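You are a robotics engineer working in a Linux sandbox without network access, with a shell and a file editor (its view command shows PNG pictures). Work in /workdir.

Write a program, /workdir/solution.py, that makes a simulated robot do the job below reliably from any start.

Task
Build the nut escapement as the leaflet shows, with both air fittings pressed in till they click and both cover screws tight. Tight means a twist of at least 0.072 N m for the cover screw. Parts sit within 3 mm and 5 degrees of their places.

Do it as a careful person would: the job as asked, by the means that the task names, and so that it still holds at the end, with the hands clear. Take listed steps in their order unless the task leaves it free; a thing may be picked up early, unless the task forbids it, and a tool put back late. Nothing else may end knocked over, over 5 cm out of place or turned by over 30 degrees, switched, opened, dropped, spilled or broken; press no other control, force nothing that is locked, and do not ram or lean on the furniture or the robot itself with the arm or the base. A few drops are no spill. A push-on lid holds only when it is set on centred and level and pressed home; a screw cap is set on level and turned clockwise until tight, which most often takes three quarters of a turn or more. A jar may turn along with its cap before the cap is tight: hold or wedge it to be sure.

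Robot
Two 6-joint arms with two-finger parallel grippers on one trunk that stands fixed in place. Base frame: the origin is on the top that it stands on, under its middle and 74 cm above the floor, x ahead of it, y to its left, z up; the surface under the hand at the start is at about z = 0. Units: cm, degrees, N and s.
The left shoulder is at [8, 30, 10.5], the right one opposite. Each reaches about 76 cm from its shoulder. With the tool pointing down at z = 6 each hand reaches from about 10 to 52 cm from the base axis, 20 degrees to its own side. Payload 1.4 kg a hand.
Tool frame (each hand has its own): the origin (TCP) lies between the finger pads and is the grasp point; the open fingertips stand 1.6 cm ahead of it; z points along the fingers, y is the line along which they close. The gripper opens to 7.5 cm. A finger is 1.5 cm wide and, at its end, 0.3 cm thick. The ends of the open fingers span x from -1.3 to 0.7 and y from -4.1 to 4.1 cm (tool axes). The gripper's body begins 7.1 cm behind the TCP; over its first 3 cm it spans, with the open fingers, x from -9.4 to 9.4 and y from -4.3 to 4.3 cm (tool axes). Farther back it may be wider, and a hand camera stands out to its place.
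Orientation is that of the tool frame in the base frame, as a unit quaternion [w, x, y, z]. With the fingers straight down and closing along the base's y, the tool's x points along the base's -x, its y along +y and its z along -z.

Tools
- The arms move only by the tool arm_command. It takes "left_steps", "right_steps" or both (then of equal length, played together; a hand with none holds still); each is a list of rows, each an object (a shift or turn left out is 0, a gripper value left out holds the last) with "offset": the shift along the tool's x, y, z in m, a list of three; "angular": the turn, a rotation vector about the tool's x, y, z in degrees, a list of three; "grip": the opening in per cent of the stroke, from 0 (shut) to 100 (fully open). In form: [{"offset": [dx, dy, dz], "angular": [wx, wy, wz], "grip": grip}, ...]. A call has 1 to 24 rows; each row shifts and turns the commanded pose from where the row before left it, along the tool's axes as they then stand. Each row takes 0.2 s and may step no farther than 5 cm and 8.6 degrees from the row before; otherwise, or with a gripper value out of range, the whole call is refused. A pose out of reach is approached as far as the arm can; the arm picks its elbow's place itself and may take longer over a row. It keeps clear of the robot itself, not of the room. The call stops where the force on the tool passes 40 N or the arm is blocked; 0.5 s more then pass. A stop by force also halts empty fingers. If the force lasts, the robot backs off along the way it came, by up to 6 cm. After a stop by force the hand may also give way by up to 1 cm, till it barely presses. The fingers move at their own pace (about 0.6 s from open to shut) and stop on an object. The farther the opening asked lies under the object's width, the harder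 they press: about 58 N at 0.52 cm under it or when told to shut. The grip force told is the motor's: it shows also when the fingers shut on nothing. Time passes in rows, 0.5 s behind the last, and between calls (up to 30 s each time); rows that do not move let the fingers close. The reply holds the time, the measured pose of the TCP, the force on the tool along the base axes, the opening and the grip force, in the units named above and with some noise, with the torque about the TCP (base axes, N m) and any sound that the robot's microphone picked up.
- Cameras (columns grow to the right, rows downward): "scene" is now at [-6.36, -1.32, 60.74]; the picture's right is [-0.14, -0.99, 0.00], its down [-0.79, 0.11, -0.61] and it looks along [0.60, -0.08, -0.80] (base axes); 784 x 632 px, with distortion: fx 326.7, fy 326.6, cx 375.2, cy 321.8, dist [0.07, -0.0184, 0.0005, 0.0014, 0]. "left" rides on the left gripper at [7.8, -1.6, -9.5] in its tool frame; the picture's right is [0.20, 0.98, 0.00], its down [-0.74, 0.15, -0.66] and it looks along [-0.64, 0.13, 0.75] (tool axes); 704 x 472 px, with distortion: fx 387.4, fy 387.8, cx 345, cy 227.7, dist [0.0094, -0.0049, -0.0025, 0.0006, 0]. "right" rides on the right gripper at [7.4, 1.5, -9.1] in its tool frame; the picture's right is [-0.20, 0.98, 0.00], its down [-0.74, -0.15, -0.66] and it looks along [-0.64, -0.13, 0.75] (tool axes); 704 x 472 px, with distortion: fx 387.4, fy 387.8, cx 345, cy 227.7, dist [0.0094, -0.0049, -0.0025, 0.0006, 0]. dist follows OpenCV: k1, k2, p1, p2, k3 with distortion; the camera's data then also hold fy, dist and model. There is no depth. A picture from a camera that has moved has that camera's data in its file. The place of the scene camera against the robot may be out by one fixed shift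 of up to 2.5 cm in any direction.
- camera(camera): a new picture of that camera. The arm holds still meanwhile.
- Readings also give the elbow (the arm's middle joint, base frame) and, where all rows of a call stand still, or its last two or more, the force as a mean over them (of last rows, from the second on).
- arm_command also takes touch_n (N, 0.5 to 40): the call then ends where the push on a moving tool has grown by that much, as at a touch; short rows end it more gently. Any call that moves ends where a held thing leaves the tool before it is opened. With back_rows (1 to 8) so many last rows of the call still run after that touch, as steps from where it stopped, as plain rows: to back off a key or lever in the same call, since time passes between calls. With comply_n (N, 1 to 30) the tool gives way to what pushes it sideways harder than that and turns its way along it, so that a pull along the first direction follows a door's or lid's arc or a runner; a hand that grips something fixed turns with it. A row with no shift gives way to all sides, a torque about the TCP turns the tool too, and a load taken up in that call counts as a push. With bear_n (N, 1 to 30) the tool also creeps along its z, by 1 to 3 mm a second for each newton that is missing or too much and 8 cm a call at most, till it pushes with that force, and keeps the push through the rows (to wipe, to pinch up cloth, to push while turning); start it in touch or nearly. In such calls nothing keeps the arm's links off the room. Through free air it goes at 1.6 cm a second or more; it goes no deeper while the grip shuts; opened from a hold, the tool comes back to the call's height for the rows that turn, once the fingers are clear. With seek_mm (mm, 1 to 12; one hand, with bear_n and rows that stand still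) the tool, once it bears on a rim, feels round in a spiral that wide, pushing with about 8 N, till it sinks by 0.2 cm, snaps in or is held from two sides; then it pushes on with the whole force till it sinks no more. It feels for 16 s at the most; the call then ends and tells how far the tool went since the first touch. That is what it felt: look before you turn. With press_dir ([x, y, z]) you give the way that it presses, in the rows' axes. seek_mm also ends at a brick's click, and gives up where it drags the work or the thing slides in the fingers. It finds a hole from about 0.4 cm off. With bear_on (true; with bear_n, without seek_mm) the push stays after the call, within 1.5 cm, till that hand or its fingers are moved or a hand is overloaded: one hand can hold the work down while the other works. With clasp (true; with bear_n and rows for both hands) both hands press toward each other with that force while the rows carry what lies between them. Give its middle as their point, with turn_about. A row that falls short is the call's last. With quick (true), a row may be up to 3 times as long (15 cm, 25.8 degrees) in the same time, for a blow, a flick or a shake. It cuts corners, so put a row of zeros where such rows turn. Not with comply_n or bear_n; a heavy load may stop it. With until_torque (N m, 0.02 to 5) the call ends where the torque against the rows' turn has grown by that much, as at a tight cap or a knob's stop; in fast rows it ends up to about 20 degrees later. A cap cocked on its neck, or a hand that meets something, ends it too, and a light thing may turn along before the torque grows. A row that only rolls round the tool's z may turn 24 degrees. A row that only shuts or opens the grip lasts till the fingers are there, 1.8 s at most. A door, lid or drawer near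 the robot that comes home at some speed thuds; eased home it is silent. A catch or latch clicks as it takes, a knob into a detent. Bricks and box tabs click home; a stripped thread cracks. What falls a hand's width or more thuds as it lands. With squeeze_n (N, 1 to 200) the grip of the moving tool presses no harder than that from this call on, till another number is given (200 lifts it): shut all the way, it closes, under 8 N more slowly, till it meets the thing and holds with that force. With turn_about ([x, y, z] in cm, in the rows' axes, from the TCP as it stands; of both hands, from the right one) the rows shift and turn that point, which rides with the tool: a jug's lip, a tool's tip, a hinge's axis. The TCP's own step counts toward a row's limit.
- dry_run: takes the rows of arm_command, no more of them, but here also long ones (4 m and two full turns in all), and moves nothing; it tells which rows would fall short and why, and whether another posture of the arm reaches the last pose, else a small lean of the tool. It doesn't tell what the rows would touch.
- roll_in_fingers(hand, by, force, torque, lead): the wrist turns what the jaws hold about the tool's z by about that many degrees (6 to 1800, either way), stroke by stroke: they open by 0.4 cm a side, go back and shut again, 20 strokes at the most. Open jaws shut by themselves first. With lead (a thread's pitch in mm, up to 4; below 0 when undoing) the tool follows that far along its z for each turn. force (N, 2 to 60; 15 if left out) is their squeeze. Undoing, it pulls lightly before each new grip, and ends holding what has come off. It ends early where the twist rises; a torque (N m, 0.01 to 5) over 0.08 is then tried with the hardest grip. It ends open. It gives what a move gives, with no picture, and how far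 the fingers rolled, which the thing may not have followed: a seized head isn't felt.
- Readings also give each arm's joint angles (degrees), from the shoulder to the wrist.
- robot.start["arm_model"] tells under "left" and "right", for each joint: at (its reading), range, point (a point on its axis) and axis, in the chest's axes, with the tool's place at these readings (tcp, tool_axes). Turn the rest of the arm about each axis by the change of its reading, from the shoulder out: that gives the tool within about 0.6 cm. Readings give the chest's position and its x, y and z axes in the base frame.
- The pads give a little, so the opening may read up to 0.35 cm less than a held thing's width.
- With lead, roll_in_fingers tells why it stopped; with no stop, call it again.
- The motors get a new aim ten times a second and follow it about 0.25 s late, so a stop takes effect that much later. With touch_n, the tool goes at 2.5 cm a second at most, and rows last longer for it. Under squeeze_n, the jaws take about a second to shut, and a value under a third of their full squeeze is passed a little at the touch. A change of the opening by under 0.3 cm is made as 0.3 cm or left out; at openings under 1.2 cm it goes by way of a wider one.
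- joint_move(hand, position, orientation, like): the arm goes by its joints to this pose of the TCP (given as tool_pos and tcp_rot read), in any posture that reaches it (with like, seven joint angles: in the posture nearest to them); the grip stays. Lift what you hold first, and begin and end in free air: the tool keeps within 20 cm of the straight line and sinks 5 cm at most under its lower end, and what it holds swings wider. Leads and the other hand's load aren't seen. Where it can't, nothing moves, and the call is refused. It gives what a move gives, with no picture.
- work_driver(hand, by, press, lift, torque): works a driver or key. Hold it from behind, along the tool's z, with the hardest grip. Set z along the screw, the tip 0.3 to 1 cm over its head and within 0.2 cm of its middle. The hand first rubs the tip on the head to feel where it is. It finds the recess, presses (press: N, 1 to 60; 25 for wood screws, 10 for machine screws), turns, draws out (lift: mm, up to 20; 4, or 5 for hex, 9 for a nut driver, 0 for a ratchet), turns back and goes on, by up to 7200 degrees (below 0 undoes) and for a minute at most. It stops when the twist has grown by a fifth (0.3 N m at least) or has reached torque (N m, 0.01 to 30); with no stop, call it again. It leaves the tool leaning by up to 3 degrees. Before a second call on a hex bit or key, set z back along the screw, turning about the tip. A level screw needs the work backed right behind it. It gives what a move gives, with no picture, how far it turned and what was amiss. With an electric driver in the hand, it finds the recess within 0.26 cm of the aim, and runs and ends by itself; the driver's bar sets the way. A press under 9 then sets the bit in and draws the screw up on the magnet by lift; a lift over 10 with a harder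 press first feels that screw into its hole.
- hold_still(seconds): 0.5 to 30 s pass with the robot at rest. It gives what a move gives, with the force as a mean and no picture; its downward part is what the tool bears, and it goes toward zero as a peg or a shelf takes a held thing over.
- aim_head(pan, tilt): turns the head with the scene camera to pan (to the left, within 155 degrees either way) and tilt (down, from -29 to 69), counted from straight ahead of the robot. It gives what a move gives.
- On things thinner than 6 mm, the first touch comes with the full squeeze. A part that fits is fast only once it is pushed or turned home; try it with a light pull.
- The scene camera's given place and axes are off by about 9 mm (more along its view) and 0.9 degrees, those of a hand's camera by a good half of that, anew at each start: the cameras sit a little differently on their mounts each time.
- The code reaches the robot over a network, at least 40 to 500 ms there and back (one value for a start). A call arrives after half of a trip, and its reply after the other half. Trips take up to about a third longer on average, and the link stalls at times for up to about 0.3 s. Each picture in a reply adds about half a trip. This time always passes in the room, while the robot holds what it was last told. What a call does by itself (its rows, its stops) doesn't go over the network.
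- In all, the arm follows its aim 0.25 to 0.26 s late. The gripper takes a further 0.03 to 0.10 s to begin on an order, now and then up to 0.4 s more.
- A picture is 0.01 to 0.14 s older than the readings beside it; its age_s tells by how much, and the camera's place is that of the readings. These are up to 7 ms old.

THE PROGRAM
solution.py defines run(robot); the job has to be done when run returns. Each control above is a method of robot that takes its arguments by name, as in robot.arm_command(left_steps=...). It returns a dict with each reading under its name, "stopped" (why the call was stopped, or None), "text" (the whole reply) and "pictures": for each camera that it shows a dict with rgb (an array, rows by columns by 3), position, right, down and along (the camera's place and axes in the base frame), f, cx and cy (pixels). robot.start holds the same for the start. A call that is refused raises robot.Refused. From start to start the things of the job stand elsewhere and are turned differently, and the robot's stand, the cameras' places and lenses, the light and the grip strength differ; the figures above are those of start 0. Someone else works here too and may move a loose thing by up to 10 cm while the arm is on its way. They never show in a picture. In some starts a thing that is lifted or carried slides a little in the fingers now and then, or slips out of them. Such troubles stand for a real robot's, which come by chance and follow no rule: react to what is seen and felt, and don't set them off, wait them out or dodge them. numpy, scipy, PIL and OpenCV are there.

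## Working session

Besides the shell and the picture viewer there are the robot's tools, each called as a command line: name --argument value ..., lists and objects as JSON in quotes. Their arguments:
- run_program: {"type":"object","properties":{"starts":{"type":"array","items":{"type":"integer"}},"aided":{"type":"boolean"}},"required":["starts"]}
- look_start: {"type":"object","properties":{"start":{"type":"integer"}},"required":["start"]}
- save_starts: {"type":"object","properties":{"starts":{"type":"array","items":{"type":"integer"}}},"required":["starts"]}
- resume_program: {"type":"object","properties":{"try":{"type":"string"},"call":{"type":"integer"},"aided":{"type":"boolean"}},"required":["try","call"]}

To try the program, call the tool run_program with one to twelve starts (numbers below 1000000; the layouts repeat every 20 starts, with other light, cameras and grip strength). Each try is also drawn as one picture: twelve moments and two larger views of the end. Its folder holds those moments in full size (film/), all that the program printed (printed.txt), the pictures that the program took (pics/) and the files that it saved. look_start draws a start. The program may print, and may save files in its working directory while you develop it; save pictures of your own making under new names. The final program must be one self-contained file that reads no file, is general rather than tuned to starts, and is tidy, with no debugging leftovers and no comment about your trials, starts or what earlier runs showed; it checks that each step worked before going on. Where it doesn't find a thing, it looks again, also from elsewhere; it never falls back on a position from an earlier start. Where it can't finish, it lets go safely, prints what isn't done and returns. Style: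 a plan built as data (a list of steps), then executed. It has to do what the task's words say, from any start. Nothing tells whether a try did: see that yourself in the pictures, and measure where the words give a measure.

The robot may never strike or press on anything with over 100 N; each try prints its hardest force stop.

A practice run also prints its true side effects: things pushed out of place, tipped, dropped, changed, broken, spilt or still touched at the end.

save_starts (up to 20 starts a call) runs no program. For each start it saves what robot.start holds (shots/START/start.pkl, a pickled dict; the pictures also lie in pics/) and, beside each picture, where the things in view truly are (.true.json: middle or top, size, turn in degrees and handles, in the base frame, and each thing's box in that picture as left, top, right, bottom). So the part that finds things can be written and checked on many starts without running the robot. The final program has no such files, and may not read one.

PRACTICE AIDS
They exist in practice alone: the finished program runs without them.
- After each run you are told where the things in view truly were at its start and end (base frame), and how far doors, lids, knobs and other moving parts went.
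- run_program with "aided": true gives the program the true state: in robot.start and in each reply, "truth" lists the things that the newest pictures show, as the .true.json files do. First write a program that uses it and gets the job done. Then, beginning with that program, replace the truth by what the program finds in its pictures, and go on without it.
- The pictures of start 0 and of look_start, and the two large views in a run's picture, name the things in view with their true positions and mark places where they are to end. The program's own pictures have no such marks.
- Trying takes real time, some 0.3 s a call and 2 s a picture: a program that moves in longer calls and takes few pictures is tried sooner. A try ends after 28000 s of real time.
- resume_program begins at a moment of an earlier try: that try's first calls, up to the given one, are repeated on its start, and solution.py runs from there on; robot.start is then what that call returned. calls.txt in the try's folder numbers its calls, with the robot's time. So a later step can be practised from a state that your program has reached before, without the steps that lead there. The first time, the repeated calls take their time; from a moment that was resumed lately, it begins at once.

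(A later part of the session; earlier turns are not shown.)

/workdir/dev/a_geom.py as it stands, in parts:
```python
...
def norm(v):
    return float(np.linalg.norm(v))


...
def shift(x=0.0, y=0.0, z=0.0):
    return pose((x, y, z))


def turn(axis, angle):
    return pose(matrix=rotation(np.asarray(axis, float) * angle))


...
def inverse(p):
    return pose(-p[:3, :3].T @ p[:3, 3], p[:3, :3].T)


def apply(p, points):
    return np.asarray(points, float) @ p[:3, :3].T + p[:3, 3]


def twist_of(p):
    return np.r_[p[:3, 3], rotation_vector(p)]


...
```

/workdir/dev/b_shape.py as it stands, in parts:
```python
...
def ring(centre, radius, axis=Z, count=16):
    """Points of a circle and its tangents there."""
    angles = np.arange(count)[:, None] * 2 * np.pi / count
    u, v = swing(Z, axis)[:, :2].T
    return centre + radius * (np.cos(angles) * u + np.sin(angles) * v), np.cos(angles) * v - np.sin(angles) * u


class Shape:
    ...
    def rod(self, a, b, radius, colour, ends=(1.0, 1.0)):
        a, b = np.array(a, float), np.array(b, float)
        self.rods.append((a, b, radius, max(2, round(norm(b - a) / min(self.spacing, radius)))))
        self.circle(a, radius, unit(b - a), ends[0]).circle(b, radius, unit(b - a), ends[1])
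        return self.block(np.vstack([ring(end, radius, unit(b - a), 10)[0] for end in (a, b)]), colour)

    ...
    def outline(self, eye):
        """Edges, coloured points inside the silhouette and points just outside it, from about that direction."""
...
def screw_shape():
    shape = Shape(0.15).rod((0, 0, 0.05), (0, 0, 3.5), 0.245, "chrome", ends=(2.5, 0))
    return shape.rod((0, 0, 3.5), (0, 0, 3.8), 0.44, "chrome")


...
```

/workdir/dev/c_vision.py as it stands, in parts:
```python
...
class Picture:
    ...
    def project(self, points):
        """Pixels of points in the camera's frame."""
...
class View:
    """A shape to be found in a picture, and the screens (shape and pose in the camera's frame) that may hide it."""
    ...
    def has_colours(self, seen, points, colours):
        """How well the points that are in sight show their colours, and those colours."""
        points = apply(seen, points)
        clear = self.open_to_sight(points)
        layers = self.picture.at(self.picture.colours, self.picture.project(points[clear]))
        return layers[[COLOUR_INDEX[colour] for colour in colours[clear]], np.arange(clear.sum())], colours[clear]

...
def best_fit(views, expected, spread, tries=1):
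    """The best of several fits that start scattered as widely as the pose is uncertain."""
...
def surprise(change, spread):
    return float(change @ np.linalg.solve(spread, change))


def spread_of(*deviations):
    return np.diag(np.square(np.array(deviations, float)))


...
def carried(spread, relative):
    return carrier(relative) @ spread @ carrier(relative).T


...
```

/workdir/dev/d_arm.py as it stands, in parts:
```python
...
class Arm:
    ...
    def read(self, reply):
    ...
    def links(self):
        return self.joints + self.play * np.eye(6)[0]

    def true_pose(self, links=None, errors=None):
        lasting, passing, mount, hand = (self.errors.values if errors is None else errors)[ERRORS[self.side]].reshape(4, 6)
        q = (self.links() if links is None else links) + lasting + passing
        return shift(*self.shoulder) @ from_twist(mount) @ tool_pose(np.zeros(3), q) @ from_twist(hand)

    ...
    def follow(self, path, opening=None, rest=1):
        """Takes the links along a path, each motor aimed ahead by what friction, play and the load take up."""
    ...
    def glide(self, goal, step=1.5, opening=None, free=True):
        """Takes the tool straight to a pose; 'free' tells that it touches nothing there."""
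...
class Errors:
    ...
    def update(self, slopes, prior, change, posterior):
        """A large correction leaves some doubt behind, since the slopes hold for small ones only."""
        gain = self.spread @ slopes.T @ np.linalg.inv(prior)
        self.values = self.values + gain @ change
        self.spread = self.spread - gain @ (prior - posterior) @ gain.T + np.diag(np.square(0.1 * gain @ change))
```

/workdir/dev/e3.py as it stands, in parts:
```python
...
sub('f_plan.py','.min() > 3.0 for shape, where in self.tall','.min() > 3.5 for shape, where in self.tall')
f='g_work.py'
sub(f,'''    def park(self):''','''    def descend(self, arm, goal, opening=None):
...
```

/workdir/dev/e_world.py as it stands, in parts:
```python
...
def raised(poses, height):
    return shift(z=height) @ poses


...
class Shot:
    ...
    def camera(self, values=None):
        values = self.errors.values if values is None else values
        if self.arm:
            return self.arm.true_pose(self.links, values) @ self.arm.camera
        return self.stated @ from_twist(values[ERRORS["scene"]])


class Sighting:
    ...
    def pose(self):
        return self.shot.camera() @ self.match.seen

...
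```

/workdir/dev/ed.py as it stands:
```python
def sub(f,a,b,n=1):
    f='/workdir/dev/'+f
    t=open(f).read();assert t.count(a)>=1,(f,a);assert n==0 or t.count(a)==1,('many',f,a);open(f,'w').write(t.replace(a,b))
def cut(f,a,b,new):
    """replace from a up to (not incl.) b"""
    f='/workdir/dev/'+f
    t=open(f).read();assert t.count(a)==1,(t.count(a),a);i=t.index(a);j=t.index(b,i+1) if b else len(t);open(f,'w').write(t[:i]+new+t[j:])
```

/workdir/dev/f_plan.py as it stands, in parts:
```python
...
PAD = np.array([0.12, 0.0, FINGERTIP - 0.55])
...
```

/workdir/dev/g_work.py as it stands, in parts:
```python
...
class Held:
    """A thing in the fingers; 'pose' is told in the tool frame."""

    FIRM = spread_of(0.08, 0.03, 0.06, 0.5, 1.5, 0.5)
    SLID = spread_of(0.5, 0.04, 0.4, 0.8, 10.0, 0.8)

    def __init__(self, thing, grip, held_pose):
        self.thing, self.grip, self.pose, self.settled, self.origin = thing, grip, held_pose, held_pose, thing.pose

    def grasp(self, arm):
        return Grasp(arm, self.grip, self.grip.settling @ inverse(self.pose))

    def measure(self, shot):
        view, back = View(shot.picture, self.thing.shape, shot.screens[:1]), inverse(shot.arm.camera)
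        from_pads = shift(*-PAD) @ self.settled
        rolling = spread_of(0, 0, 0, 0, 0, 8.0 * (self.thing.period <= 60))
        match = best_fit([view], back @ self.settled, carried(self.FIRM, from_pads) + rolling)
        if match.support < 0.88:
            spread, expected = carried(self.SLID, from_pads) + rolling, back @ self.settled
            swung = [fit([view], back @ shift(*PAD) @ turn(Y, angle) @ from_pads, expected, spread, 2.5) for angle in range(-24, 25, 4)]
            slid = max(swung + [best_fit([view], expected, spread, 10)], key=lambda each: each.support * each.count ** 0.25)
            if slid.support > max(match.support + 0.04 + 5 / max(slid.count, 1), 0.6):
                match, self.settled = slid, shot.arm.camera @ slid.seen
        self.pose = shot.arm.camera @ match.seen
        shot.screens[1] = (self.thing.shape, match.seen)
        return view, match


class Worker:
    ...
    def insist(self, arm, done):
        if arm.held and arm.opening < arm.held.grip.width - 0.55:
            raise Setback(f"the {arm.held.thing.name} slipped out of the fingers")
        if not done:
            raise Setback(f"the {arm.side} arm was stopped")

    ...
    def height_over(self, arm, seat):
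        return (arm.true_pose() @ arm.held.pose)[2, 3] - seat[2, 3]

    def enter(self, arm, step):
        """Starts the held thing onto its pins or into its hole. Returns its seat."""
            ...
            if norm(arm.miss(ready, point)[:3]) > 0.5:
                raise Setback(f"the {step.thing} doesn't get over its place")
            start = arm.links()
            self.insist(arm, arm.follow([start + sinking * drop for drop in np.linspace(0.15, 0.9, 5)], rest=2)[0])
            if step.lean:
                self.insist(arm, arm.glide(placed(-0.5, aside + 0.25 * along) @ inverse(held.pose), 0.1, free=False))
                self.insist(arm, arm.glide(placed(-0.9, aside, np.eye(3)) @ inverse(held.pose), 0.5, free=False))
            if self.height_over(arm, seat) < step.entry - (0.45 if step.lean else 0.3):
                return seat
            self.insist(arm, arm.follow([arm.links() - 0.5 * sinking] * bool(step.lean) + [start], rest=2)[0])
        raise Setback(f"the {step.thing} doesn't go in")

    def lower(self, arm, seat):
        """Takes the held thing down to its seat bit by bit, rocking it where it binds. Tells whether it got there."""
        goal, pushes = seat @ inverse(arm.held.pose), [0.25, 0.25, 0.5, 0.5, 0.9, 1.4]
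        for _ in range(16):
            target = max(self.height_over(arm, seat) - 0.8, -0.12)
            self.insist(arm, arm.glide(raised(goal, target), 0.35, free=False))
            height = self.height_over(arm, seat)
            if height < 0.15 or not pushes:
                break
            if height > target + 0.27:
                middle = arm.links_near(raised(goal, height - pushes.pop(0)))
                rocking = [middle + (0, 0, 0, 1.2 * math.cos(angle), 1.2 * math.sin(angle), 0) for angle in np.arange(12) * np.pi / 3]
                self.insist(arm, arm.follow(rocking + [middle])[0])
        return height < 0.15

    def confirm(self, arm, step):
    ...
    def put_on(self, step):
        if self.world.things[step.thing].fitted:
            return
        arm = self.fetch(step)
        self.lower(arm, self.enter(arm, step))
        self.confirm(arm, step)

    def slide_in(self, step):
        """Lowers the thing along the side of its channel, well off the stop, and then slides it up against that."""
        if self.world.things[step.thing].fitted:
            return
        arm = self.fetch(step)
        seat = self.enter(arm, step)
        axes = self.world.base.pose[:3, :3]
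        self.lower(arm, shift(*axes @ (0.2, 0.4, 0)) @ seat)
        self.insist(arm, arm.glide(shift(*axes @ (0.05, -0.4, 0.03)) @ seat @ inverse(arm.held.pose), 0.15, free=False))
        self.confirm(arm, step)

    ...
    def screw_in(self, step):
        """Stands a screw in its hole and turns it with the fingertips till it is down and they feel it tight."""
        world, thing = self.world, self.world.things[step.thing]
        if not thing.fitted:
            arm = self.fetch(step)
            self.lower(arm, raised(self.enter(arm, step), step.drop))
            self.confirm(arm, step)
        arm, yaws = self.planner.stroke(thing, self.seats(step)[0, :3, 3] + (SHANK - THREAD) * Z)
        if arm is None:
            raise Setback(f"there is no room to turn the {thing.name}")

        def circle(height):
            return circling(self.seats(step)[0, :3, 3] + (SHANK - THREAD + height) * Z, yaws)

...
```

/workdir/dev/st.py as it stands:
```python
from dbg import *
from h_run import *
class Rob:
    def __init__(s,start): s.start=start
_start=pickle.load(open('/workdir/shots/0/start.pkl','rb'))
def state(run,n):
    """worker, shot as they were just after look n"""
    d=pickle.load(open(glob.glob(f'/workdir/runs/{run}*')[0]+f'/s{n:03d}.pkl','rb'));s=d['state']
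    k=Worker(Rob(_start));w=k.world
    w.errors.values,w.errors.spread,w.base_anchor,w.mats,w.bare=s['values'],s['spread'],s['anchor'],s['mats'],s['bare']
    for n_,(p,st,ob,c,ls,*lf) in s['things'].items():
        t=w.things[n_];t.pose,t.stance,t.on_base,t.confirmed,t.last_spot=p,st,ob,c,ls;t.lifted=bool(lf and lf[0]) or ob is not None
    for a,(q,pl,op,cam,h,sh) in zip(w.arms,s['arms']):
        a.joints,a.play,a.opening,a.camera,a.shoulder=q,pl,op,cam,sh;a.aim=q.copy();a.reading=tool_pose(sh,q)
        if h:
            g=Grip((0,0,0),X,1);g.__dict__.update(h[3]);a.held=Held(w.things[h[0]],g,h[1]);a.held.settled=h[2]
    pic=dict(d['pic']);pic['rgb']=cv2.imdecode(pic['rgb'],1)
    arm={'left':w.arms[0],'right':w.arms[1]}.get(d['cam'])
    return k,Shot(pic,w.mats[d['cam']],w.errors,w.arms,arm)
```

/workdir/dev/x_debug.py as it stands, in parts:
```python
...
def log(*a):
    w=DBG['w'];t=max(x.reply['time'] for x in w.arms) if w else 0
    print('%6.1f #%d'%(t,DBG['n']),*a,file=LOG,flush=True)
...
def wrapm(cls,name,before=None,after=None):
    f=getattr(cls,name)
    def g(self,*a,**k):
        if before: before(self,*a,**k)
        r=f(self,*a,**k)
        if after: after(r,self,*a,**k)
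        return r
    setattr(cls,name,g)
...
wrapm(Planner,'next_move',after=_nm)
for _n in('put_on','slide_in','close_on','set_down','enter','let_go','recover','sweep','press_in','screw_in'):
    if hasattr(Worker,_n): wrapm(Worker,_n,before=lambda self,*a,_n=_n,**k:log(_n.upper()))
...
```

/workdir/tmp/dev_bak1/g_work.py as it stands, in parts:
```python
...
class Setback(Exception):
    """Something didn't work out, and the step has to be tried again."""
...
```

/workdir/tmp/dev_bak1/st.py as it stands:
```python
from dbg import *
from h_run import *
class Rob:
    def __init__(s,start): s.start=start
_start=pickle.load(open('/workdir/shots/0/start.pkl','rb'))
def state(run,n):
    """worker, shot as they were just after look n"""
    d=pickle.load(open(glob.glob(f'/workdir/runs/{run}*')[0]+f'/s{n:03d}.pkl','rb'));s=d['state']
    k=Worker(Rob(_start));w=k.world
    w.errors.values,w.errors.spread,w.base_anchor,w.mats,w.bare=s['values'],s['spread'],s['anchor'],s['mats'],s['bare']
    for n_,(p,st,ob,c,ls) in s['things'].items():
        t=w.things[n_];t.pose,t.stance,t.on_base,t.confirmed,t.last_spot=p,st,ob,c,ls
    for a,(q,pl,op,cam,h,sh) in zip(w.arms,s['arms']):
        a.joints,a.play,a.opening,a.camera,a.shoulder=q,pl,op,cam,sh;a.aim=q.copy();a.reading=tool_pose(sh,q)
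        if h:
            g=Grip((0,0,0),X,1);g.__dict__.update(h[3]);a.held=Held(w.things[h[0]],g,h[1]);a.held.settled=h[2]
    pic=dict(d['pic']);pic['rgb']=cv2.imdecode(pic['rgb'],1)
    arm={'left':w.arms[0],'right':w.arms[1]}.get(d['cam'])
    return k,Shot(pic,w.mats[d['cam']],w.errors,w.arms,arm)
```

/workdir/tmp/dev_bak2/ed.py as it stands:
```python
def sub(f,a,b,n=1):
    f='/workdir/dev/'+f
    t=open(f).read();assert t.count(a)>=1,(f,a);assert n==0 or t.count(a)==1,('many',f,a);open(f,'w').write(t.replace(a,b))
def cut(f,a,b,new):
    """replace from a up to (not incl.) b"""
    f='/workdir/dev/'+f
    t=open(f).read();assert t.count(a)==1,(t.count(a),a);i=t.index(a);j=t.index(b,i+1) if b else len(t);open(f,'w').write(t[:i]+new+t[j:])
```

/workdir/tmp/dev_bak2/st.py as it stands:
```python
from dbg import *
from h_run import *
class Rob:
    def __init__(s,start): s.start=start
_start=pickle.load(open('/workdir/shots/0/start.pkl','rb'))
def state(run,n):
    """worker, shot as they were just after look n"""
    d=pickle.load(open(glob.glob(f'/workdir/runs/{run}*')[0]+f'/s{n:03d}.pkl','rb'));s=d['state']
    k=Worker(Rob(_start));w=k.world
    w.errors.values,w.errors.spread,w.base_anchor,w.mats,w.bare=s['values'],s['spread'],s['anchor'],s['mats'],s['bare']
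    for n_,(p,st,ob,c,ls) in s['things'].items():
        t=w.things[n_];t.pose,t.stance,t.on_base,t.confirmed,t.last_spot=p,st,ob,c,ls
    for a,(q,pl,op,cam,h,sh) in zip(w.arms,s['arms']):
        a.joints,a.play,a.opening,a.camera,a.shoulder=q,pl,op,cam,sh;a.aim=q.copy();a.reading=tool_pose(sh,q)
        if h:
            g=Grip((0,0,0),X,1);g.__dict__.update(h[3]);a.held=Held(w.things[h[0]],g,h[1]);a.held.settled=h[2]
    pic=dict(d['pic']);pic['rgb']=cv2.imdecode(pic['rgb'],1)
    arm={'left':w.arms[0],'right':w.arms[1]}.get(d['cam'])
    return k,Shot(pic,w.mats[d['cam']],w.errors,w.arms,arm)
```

View /workdir/tmp/a.png

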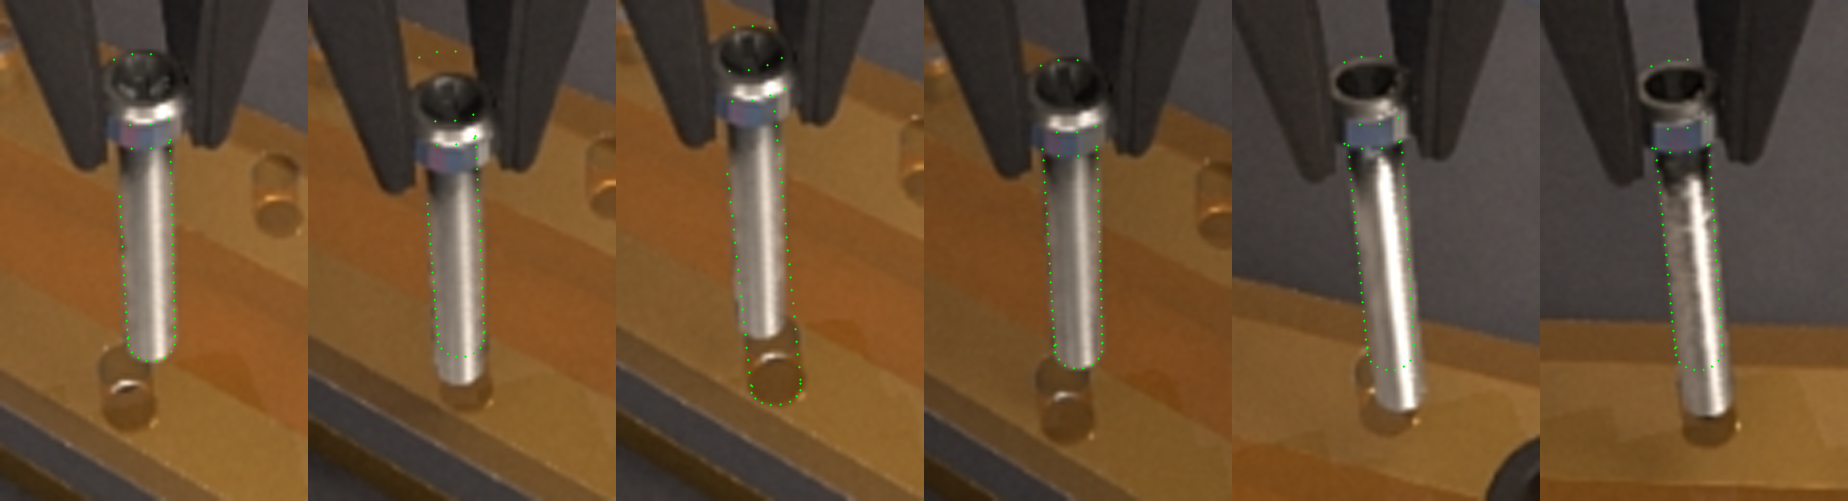

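```bash
cd /workdir/runs; python3 - <<'EOF'
import glob,re,numpy as np
np.set_printoptions(suppress=True,precision=2,linewidth=200)
for d in sorted(glob.glob('02[0-5]_*')):
    try: L=open(d+'/log.txt').read()
    except: continue
    last=None
    for m in re.finditer(r'#(\d+)   held ([a-z ]*) \[([^]]*)\] sup ([\d.]+) n (\d+) open ([\d.]+)(?: true err \[([^]]*)\] tilt (.*))?',L):
        v=np.array(m.group(3).split(),float)
        big=max(abs(v[0]),abs(v[2]))>.17 or abs(v[4])>3.5
        key=(m.group(2),big)
        if big and key!=last: print(d[2:3]+d[-2:],m.group(1),m.group(2),v[[0,2,4]],m.group(4),(m.group(7) or '').replace('  ',' '),m.group(8))
        last=key
EOF
```

```text
540 35 shuttle [-0.01  0.32 -2.13] 0.92  0.14 0.05 -0.05 2.4/2
550 23 plate [ 0.01 -0.05 -5.39] 0.94  0.13 -0.2  0.09 5.2/6
552 84 first screw [ 0.36 -0.1  -1.08] 0.87  0.05 -0.01 0.02 2.1/1
557 20 plate [-0.06  0.4  -0.18] 0.94 -0.07 -0.15 0.06 1.2/1
```

```bash
cd /workdir/dev; cat > t56.py <<'EOF'
from st import *
import sys
ims=[]
for a in sys.argv[1].split(','):
    run,n=a.split(':');k,sh=state('025_start'+run,int(n));arm=sh.arm;h=arm.held
    v,m=h.measure(sh);T=m.seen
    c=sh.picture.project(apply(T,[0,0,3.7])).astype(int);S=14
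    im=sh.picture.rgb[c[1]-22:c[1]+22,c[0]-20:c[0]+20,::-1];im=cv2.resize(np.clip((im/255.)**.6*255,0,255).astype(np.uint8),None,fx=S,fy=S,interpolation=cv2.INTER_CUBIC)
    for z,r,col in((3.5,.44,(0,255,0)),(3.8,.44,(0,255,0)),(4.05,.36,(0,0,255))):
        for u in sh.picture.project(apply(T,ring(np.array([0,0,z]),r,count=24)[0])):
            q=(u-(c-(20,22))+.5)*S-.5;cv2.circle(im,(int(q[0]),int(q[1])),2,col,-1)
    ims+=[cv2.rotate(im,cv2.ROTATE_180)]
cv2.imwrite('/workdir/tmp/a.png',np.hstack(ims))
EOF
python3 t56.py 42:107,44:85,52:85
```

```text
(no output)
```

View /workdir/tmp/a.png

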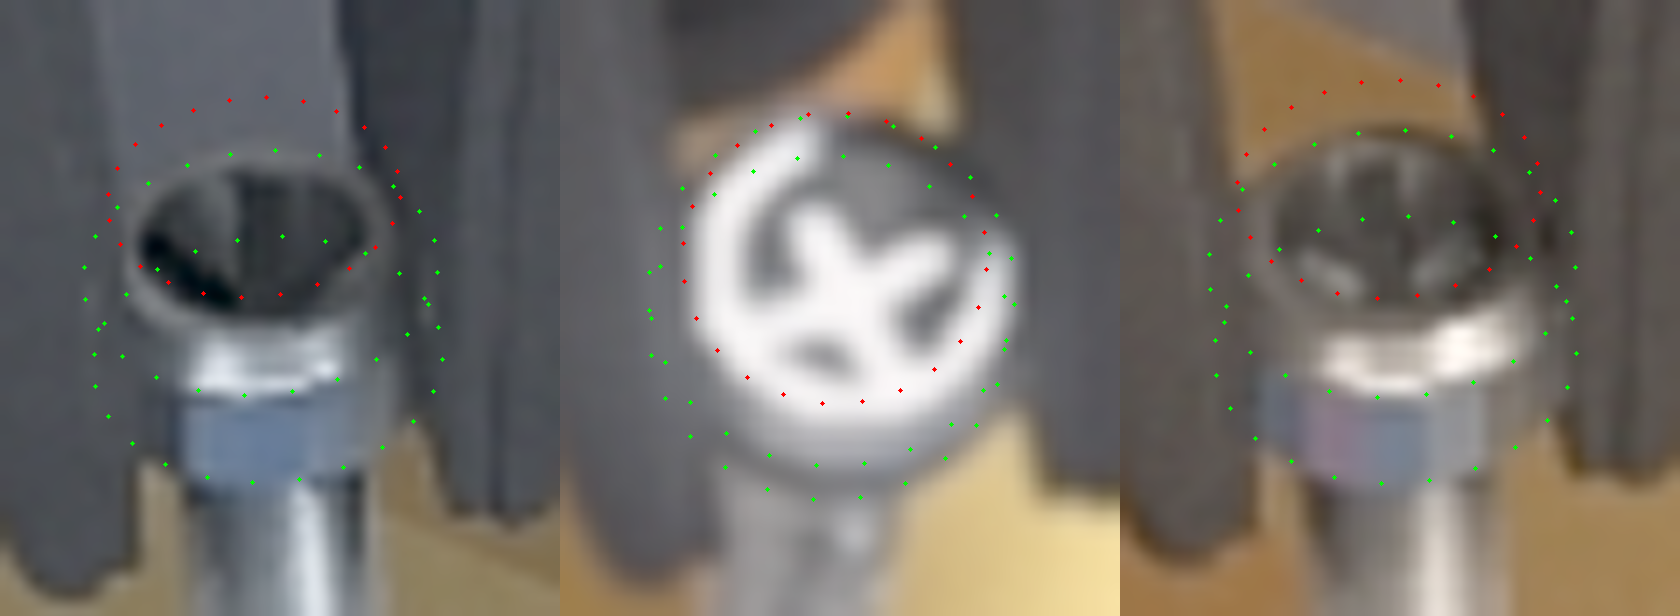

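```bash
cd /workdir/dev; python3 - <<'EOF'
from ed import *
sub('b_shape.py','''shape.rod((0, 0, 3.5), (0, 0, 3.8), 0.44, "chrome")''','''shape.rod((0, 0, 3.5), (0, 0, 3.8), 0.44, "chrome", ends=(2.0, 1.0)).circle((0, 0, 3.89), 0.355)''')
EOF
cat > t55.py <<'EOF'
from st import *
import sys,re
for run in sys.argv[2].split(','):
  L=open(glob.glob(f'/workdir/runs/{run}*')[0]+'/log.txt').read();last=-9
  for m in re.finditer(r'#(\d+)   held [a-z ]*'+sys.argv[1]+r'.*?(true err.*)?$',L,re.M):
    n=int(m.group(1))
    if n-last<int(sys.argv[3]): continue
    last=n;k,sh=state(run,n);h=sh.arm.held;t0=time.time()
    view,back=View(sh.picture,h.thing.shape,sh.screens[:1]),inverse(sh.arm.camera);fp=shift(*-PAD)@h.settled
    rolling=spread_of(0,0,0,0,0,8.0*(h.thing.period<=60));m0=best_fit([view],back@h.settled,carried(h.FIRM,fp)+rolling)
    sp=carried(h.SLID,fp)+rolling;E=back@h.settled
    sw=[fit([view],back@shift(*PAD)@shift(x,0,z)@turn(Y,a)@fp,E,sp,2.5) for a in range(-15,16,5) for x,z in((0,0),(.3,0),(-.3,0),(0,.3),(0,.6),(0,-.3))]
    ang=lambda s:twist_of(shift(*-PAD)@sh.arm.camera@s.seen@inverse(fp))
    def col(s):
        o=h.thing.shape.outline(inverse(s.seen)[:3,3]);return view.has_colours(s.seen,*o[1:3])[0].mean()
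    sc=lambda s:s.support-.006*surprise(twist_of(inverse(E)@s.seen),sp)
    sw.sort(key=lambda e:-sc(e));b=sw[0];c=next((s for s in sw if norm((s.seen-b.seen)[:3,3])>.25),b)
    print(run[-2:],n,'firm %.2f c%.2f'%(m0.support,col(m0)),'| %.2f c%.2f'%(sc(b),col(b)),ang(b)[[0,2,4]],'| %.2f c%.2f'%(sc(c),col(c)),ang(c)[[0,2,4]],'%.1fs'%(time.time()-t0))
EOF
python3 t55.py screw 025_start52,025_start42,025_start44 3 | cut -c1-120
```

```text
52 78 firm 0.70 c0.94 | 0.85 c0.92 [ 0.28  0.02 -0.65] | 0.79 c0.95 [ 0.23  0.06 -5.48] 0.4s
52 81 firm 0.73 c0.85 | 0.85 c0.91 [ 0.35 -0.09 -0.75] | 0.83 c0.74 [ 0.52 -0.28  6.86] 0.4s
52 84 firm 0.73 c0.91 | 0.88 c0.94 [ 0.38 -0.13 -1.1 ] | 0.80 c0.95 [ 0.3  -0.05 -5.63] 0.4s
52 104 firm 0.79 c0.99 | 0.88 c0.99 [0.01 0.   9.05] | 0.83 c0.99 [ 0.02 -0.03  4.46] 0.4s
52 107 firm 0.84 c0.99 | 0.88 c0.99 [0.   0.01 8.81] | 0.84 c0.99 [-0.02  0.02  2.2 ] 0.4s
52 110 firm 0.86 c0.99 | 0.89 c0.99 [-0.02  0.06  8.83] | 0.83 c1.00 [ 0.07 -0.03 -0.99] 0.4s
52 113 firm 0.82 c0.99 | 0.88 c0.99 [-0.02  0.05  8.94] | 0.84 c0.88 [ 0.16 -0.19 14.74] 0.4s
52 116 firm 0.80 c0.98 | 0.90 c0.99 [-0.05  0.08  9.42] | 0.87 c0.89 [ 0.1  -0.11 15.22] 0.4s
52 119 firm 0.81 c1.00 | 0.90 c0.99 [-0.07  0.12  9.64] | 0.85 c0.99 [0.24 0.27 2.07] 0.4s
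52 122 firm 0.84 c0.98 | 0.85 c0.98 [-0.24  0.33  1.93] | 0.83 c0.97 [-0.15  0.24 10.19] 0.4s
52 125 firm 0.84 c0.96 | 0.86 c0.95 [-0.22  0.34 10.91] | 0.85 c0.94 [0.09 0.48 3.52] 0.4s
52 128 firm 0.82 c1.00 | 0.92 c1.00 [ 0.17 -0.27  8.56] | 0.86 c1.00 [ 0.43 -0.08  1.84] 0.4s
52 131 firm 0.80 c1.00 | 0.92 c1.00 [ 0.15 -0.25  8.73] | 0.84 c1.00 [0.27 0.21 2.64] 0.4s
52 134 firm 0.81 c1.00 | 0.93 c1.00 [ 0.16 -0.25  8.87] | 0.85 c1.00 [ 0.43 -0.07  1.85] 0.4s
52 137 firm 0.84 c0.98 | 0.91 c0.99 [-0.16  0.25 10.87] | 0.90 c0.99 [0.11 0.44 3.83] 0.4s
52 140 firm 0.86 c0.98 | 0.90 c0.97 [-0.12  0.19 10.76] | 0.90 c0.98 [0.1  0.44 4.15] 0.4s
52 143 firm 0.84 c0.98 | 0.90 c0.99 [-0.17  0.26 11.46] | 0.89 c0.99 [0.13 0.4  4.12] 0.4s
42 107 firm 0.91 c0.97 | 0.90 c0.97 [-0.08  0.22  0.49] | 0.83 c0.98 [ 0.01  0.14 -8.54] 0.4s
44 85 firm 0.86 c0.96 | 0.88 c0.95 [ 0.18 -0.12  0.13] | 0.85 c0.90 [  0.17  -0.06 -11.52] 0.3s
```

```bash
cd /workdir/dev; cat > /tmp/e1.py <<'EOF'
import sys; sys.path.insert(0,'/workdir/dev')
from ed import *
f='g_work.py'
sub(f,'''    SLID = spread_of(0.5, 0.04, 0.4, 0.8, 10.0, 0.8)
''','''    SLID = spread_of(0.25, 0.08, 0.35, 0.8, 10.0, 0.8)
    SLIDES = [shift(x, 0, z) @ turn(Y, angle) for angle in range(-15, 16, 5)
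              for x, z in ((0, 0), (0.3, 0), (-0.3, 0), (0, 0.3), (0, 0.6), (0, -0.3))]
''')
cut(f,'''        match = best_fit([view], back @ self.settled, carried(self.FIRM''','''        self.pose = shot.arm.camera''','''        expected, spread = back @ self.settled, carried(self.SLID, from_pads) + rolling

        def merit(each):
            return (each.support - 0.006 * surprise(twist_of(inverse(expected) @ each.seen), spread)) * (each.count / match.count) ** 0.1

        match = best_fit([view], expected, carried(self.FIRM, from_pads) + rolling)
        if match.support < 0.9 and match.count:
            slid = max([fit([view], back @ shift(*PAD) @ slide @ from_pads, expected, spread, 2.5) for slide in self.SLIDES]
                       + [best_fit([view], expected, 3 * spread, 10)], key=merit)
            if merit(slid) > max(match.support + 0.035, 0.6):
                match, self.settled = slid, shot.arm.camera @ slid.seen
''')
sub(f,'''                return seat
            self.insist(arm, arm.follow([arm.links() - 0.5''','''                return seat
            if attempt % 4 == 1:
                self.feel_rim(arm, step, seat)
            self.insist(arm, arm.follow([arm.links() - 0.5''')
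sub(f,'''    def lower(self, arm, seat):
        """Takes the held thing down to its seat bit by bit, rocking it where it binds. Tells whether it got there."""
        goal, pushes = seat @ inverse(arm.held.pose), [0.25, 0.25, 0.5, 0.5, 0.9, 1.4]
        for _ in range(16):
            target = max(self.height_over(arm, seat) - 0.8, -0.12)
            self.insist(arm, arm.glide(raised(goal, target), 0.35, free=False))
            height = self.height_over(arm, seat)
''','''    def feel_rim(self, arm, step, seat):
        """A picture hardly tells how far off a thin thing is, but the height at which it rests on its hole's rim does."""
        held, excess = arm.held, self.height_over(arm, seat) - step.entry + 0.1
        if held.thing.period <= 60 and not step.lean and 0.17 < abs(excess) < 0.7:
            ray = (held.pose - arm.camera)[:3, 3]
            held.pose = held.settled = shift(*ray * excess / -(arm.true_pose()[2, :3] @ ray)) @ held.pose

    def lower(self, arm, step, seat):
        """Takes the held thing down to where it is let go, bit by bit, and rocks it where it binds."""
        goal, pushes = raised(seat, step.drop) @ inverse(arm.held.pose), [0.25, 0.25, 0.5, 0.5, 0.9, 1.4]
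        for _ in range(16):
            target = max(self.height_over(arm, seat) - step.drop - 0.8, -0.12)
            self.insist(arm, arm.glide(raised(goal, target), 0.35, free=False))
            height = self.height_over(arm, seat) - step.drop
''')
sub(f,'''        return height < 0.15
''','''        if height + step.drop > max(step.entry - 0.7, 0.5):
            self.feel_rim(arm, step, seat)
            raise Setback(f"the {step.thing} doesn't go down")
''')
sub(f,'''self.lower(arm, self.enter(arm, step))''','''self.lower(arm, step, self.enter(arm, step))''')
sub(f,'''self.lower(arm, shift(*axes''','''self.lower(arm, step, shift(*axes''')
sub(f,'''self.lower(arm, raised(self.enter(arm, step), step.drop))''','''self.lower(arm, step, self.enter(arm, step))''')
sub('x_debug.py',"for _n in('put_on'","wrapm(Worker,'feel_rim',before=lambda self,a,*k:DBG.update(hp=a.held.pose),after=lambda r,self,a,*k:log('  feel',(a.held.pose-DBG['hp'])[:3,3]))\nfor _n in('put_on'")
EOF
python3 /tmp/e1.py
cat > t57.py <<'EOF'
# re-measure the first held look of each grasp with the present code
from st import *
import sys,re
for d in sorted(glob.glob('/workdir/runs/025_*'))[int(sys.argv[1])::2]:
  L=open(d+'/log.txt').read();run=d.split('/')[-1];last=-9;cnt=0;t0=time.time()
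  for m in re.finditer(r'#(\d+)   held ([a-z ]*) \[([^]]*)\] sup ([\d.]+)',L):
    n=int(m.group(1));first=n-last>1;last=n
    if not first and n%3: continue
    k,sh=state(run,n);h=sh.arm.held;o=h.settled;v,mt=h.measure(sh);cnt+=1
    if h.settled is not o: print(run[-2:],n,m.group(2)[-8:],'old %s'%m.group(4),'new %.2f'%mt.support,twist_of(shift(*-PAD)@h.pose@inverse(shift(*-PAD)@o)).round(2)[[0,1,2,4]])
EOF
python3 t57.py 0 > /tmp/a.txt 2>&1 & python3 t57.py 1 >/tmp/b.txt 2>&1; wait; cat /tmp/a.txt /tmp/b.txt | tail -50
```

```text
40 48  fitting old 0.80 new 0.88 [ 0.01  0.02  0.33 12.69]
40 60  fitting old 0.84 new 0.89 [-0.04 -0.06 -0.14  2.92]
44 38 shuttle old 0.82 new 0.88 [ 0.04 -0.03 -0.2  -0.28]
44 57  fitting old 0.83 new 0.91 [ 0.08  0.11  0.28 14.4 ]
44 73  fitting old 0.76 new 0.88 [ 0.03  0.13  0.36 14.03]
52 48  fitting old 0.83 new 0.91 [ 0.04 -0.09 -0.21  2.62]
52 78 st screw old 0.77 new 0.86 [ 0.24 -0.    0.07 -0.47]
52 81 st screw old 0.78 new 0.85 [ 0.31  0.   -0.04 -0.6 ]
52 84 st screw old 0.87 new 0.89 [ 0.3  -0.01 -0.01 -0.69]
52 104 nd screw old 0.87 new 0.90 [-0.02 -0.04  0.04  8.58]
52 105 nd screw old 0.88 new 0.90 [-0.03 -0.04  0.07  8.87]
52 108 nd screw old 0.87 new 0.90 [-0.04 -0.03  0.07  9.06]
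52 111 nd screw old 0.87 new 0.92 [-0.04 -0.03  0.07  9.07]
52 114 nd screw old 0.86 new 0.90 [-0.05 -0.03  0.08  9.18]
52 117 nd screw old 0.84 new 0.87 [ 0.06 -0.01 -0.05 13.26]
52 123 nd screw old 0.84 new 0.87 [-0.14 -0.05  0.23 10.1 ]
52 126 nd screw old 0.86 new 0.88 [0.3  0.01 0.14 2.74]
52 129 nd screw old 0.88 new 0.93 [ 0.13 -0.   -0.21  8.73]
52 132 nd screw old 0.88 new 0.93 [ 0.13 -0.   -0.22  8.91]
52 135 nd screw old 0.87 new 0.93 [ 0.13 -0.01 -0.2   9.1 ]
52 138 nd screw old 0.87 new 0.92 [-0.12 -0.04  0.2  10.41]
52 141 nd screw old 0.88 new 0.92 [-0.13 -0.04  0.21 10.94]
52 144 nd screw old 0.90 new 0.91 [-0.13 -0.04  0.21 11.05]
55 46  fitting old 0.86 new 0.92 [ 0.06 -0.04 -0.16  2.18]
55 48  fitting old 0.85 new 0.90 [ 0.19 -0.04 -0.31  2.47]
57 50 cylinder old 0.93 new 0.93 [ 0.08 -0.04  0.45 -2.12]
42 56  fitting old 0.82 new 0.83 [ 0.41  0.08 -0.09  1.23]
42 95  fitting old 0.84 new 0.91 [ 0.14 -0.18 -0.21  1.35]
42 96  fitting old 0.85 new 0.89 [ 0.12 -0.13 -0.16  2.41]
47 52  fitting old 0.81 new 0.90 [ 0.07 -0.1  -0.12  2.8 ]
51 15 plate old 0.93 new 0.93 [-0.18  0.01  0.44 -0.18]
59 52  fitting old 0.89 new 0.93 [-0.07 -0.08  0.02  0.77]
59 81  fitting old 0.57 new 0.64 [-0.05  0.01  0.05 -6.89]
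```

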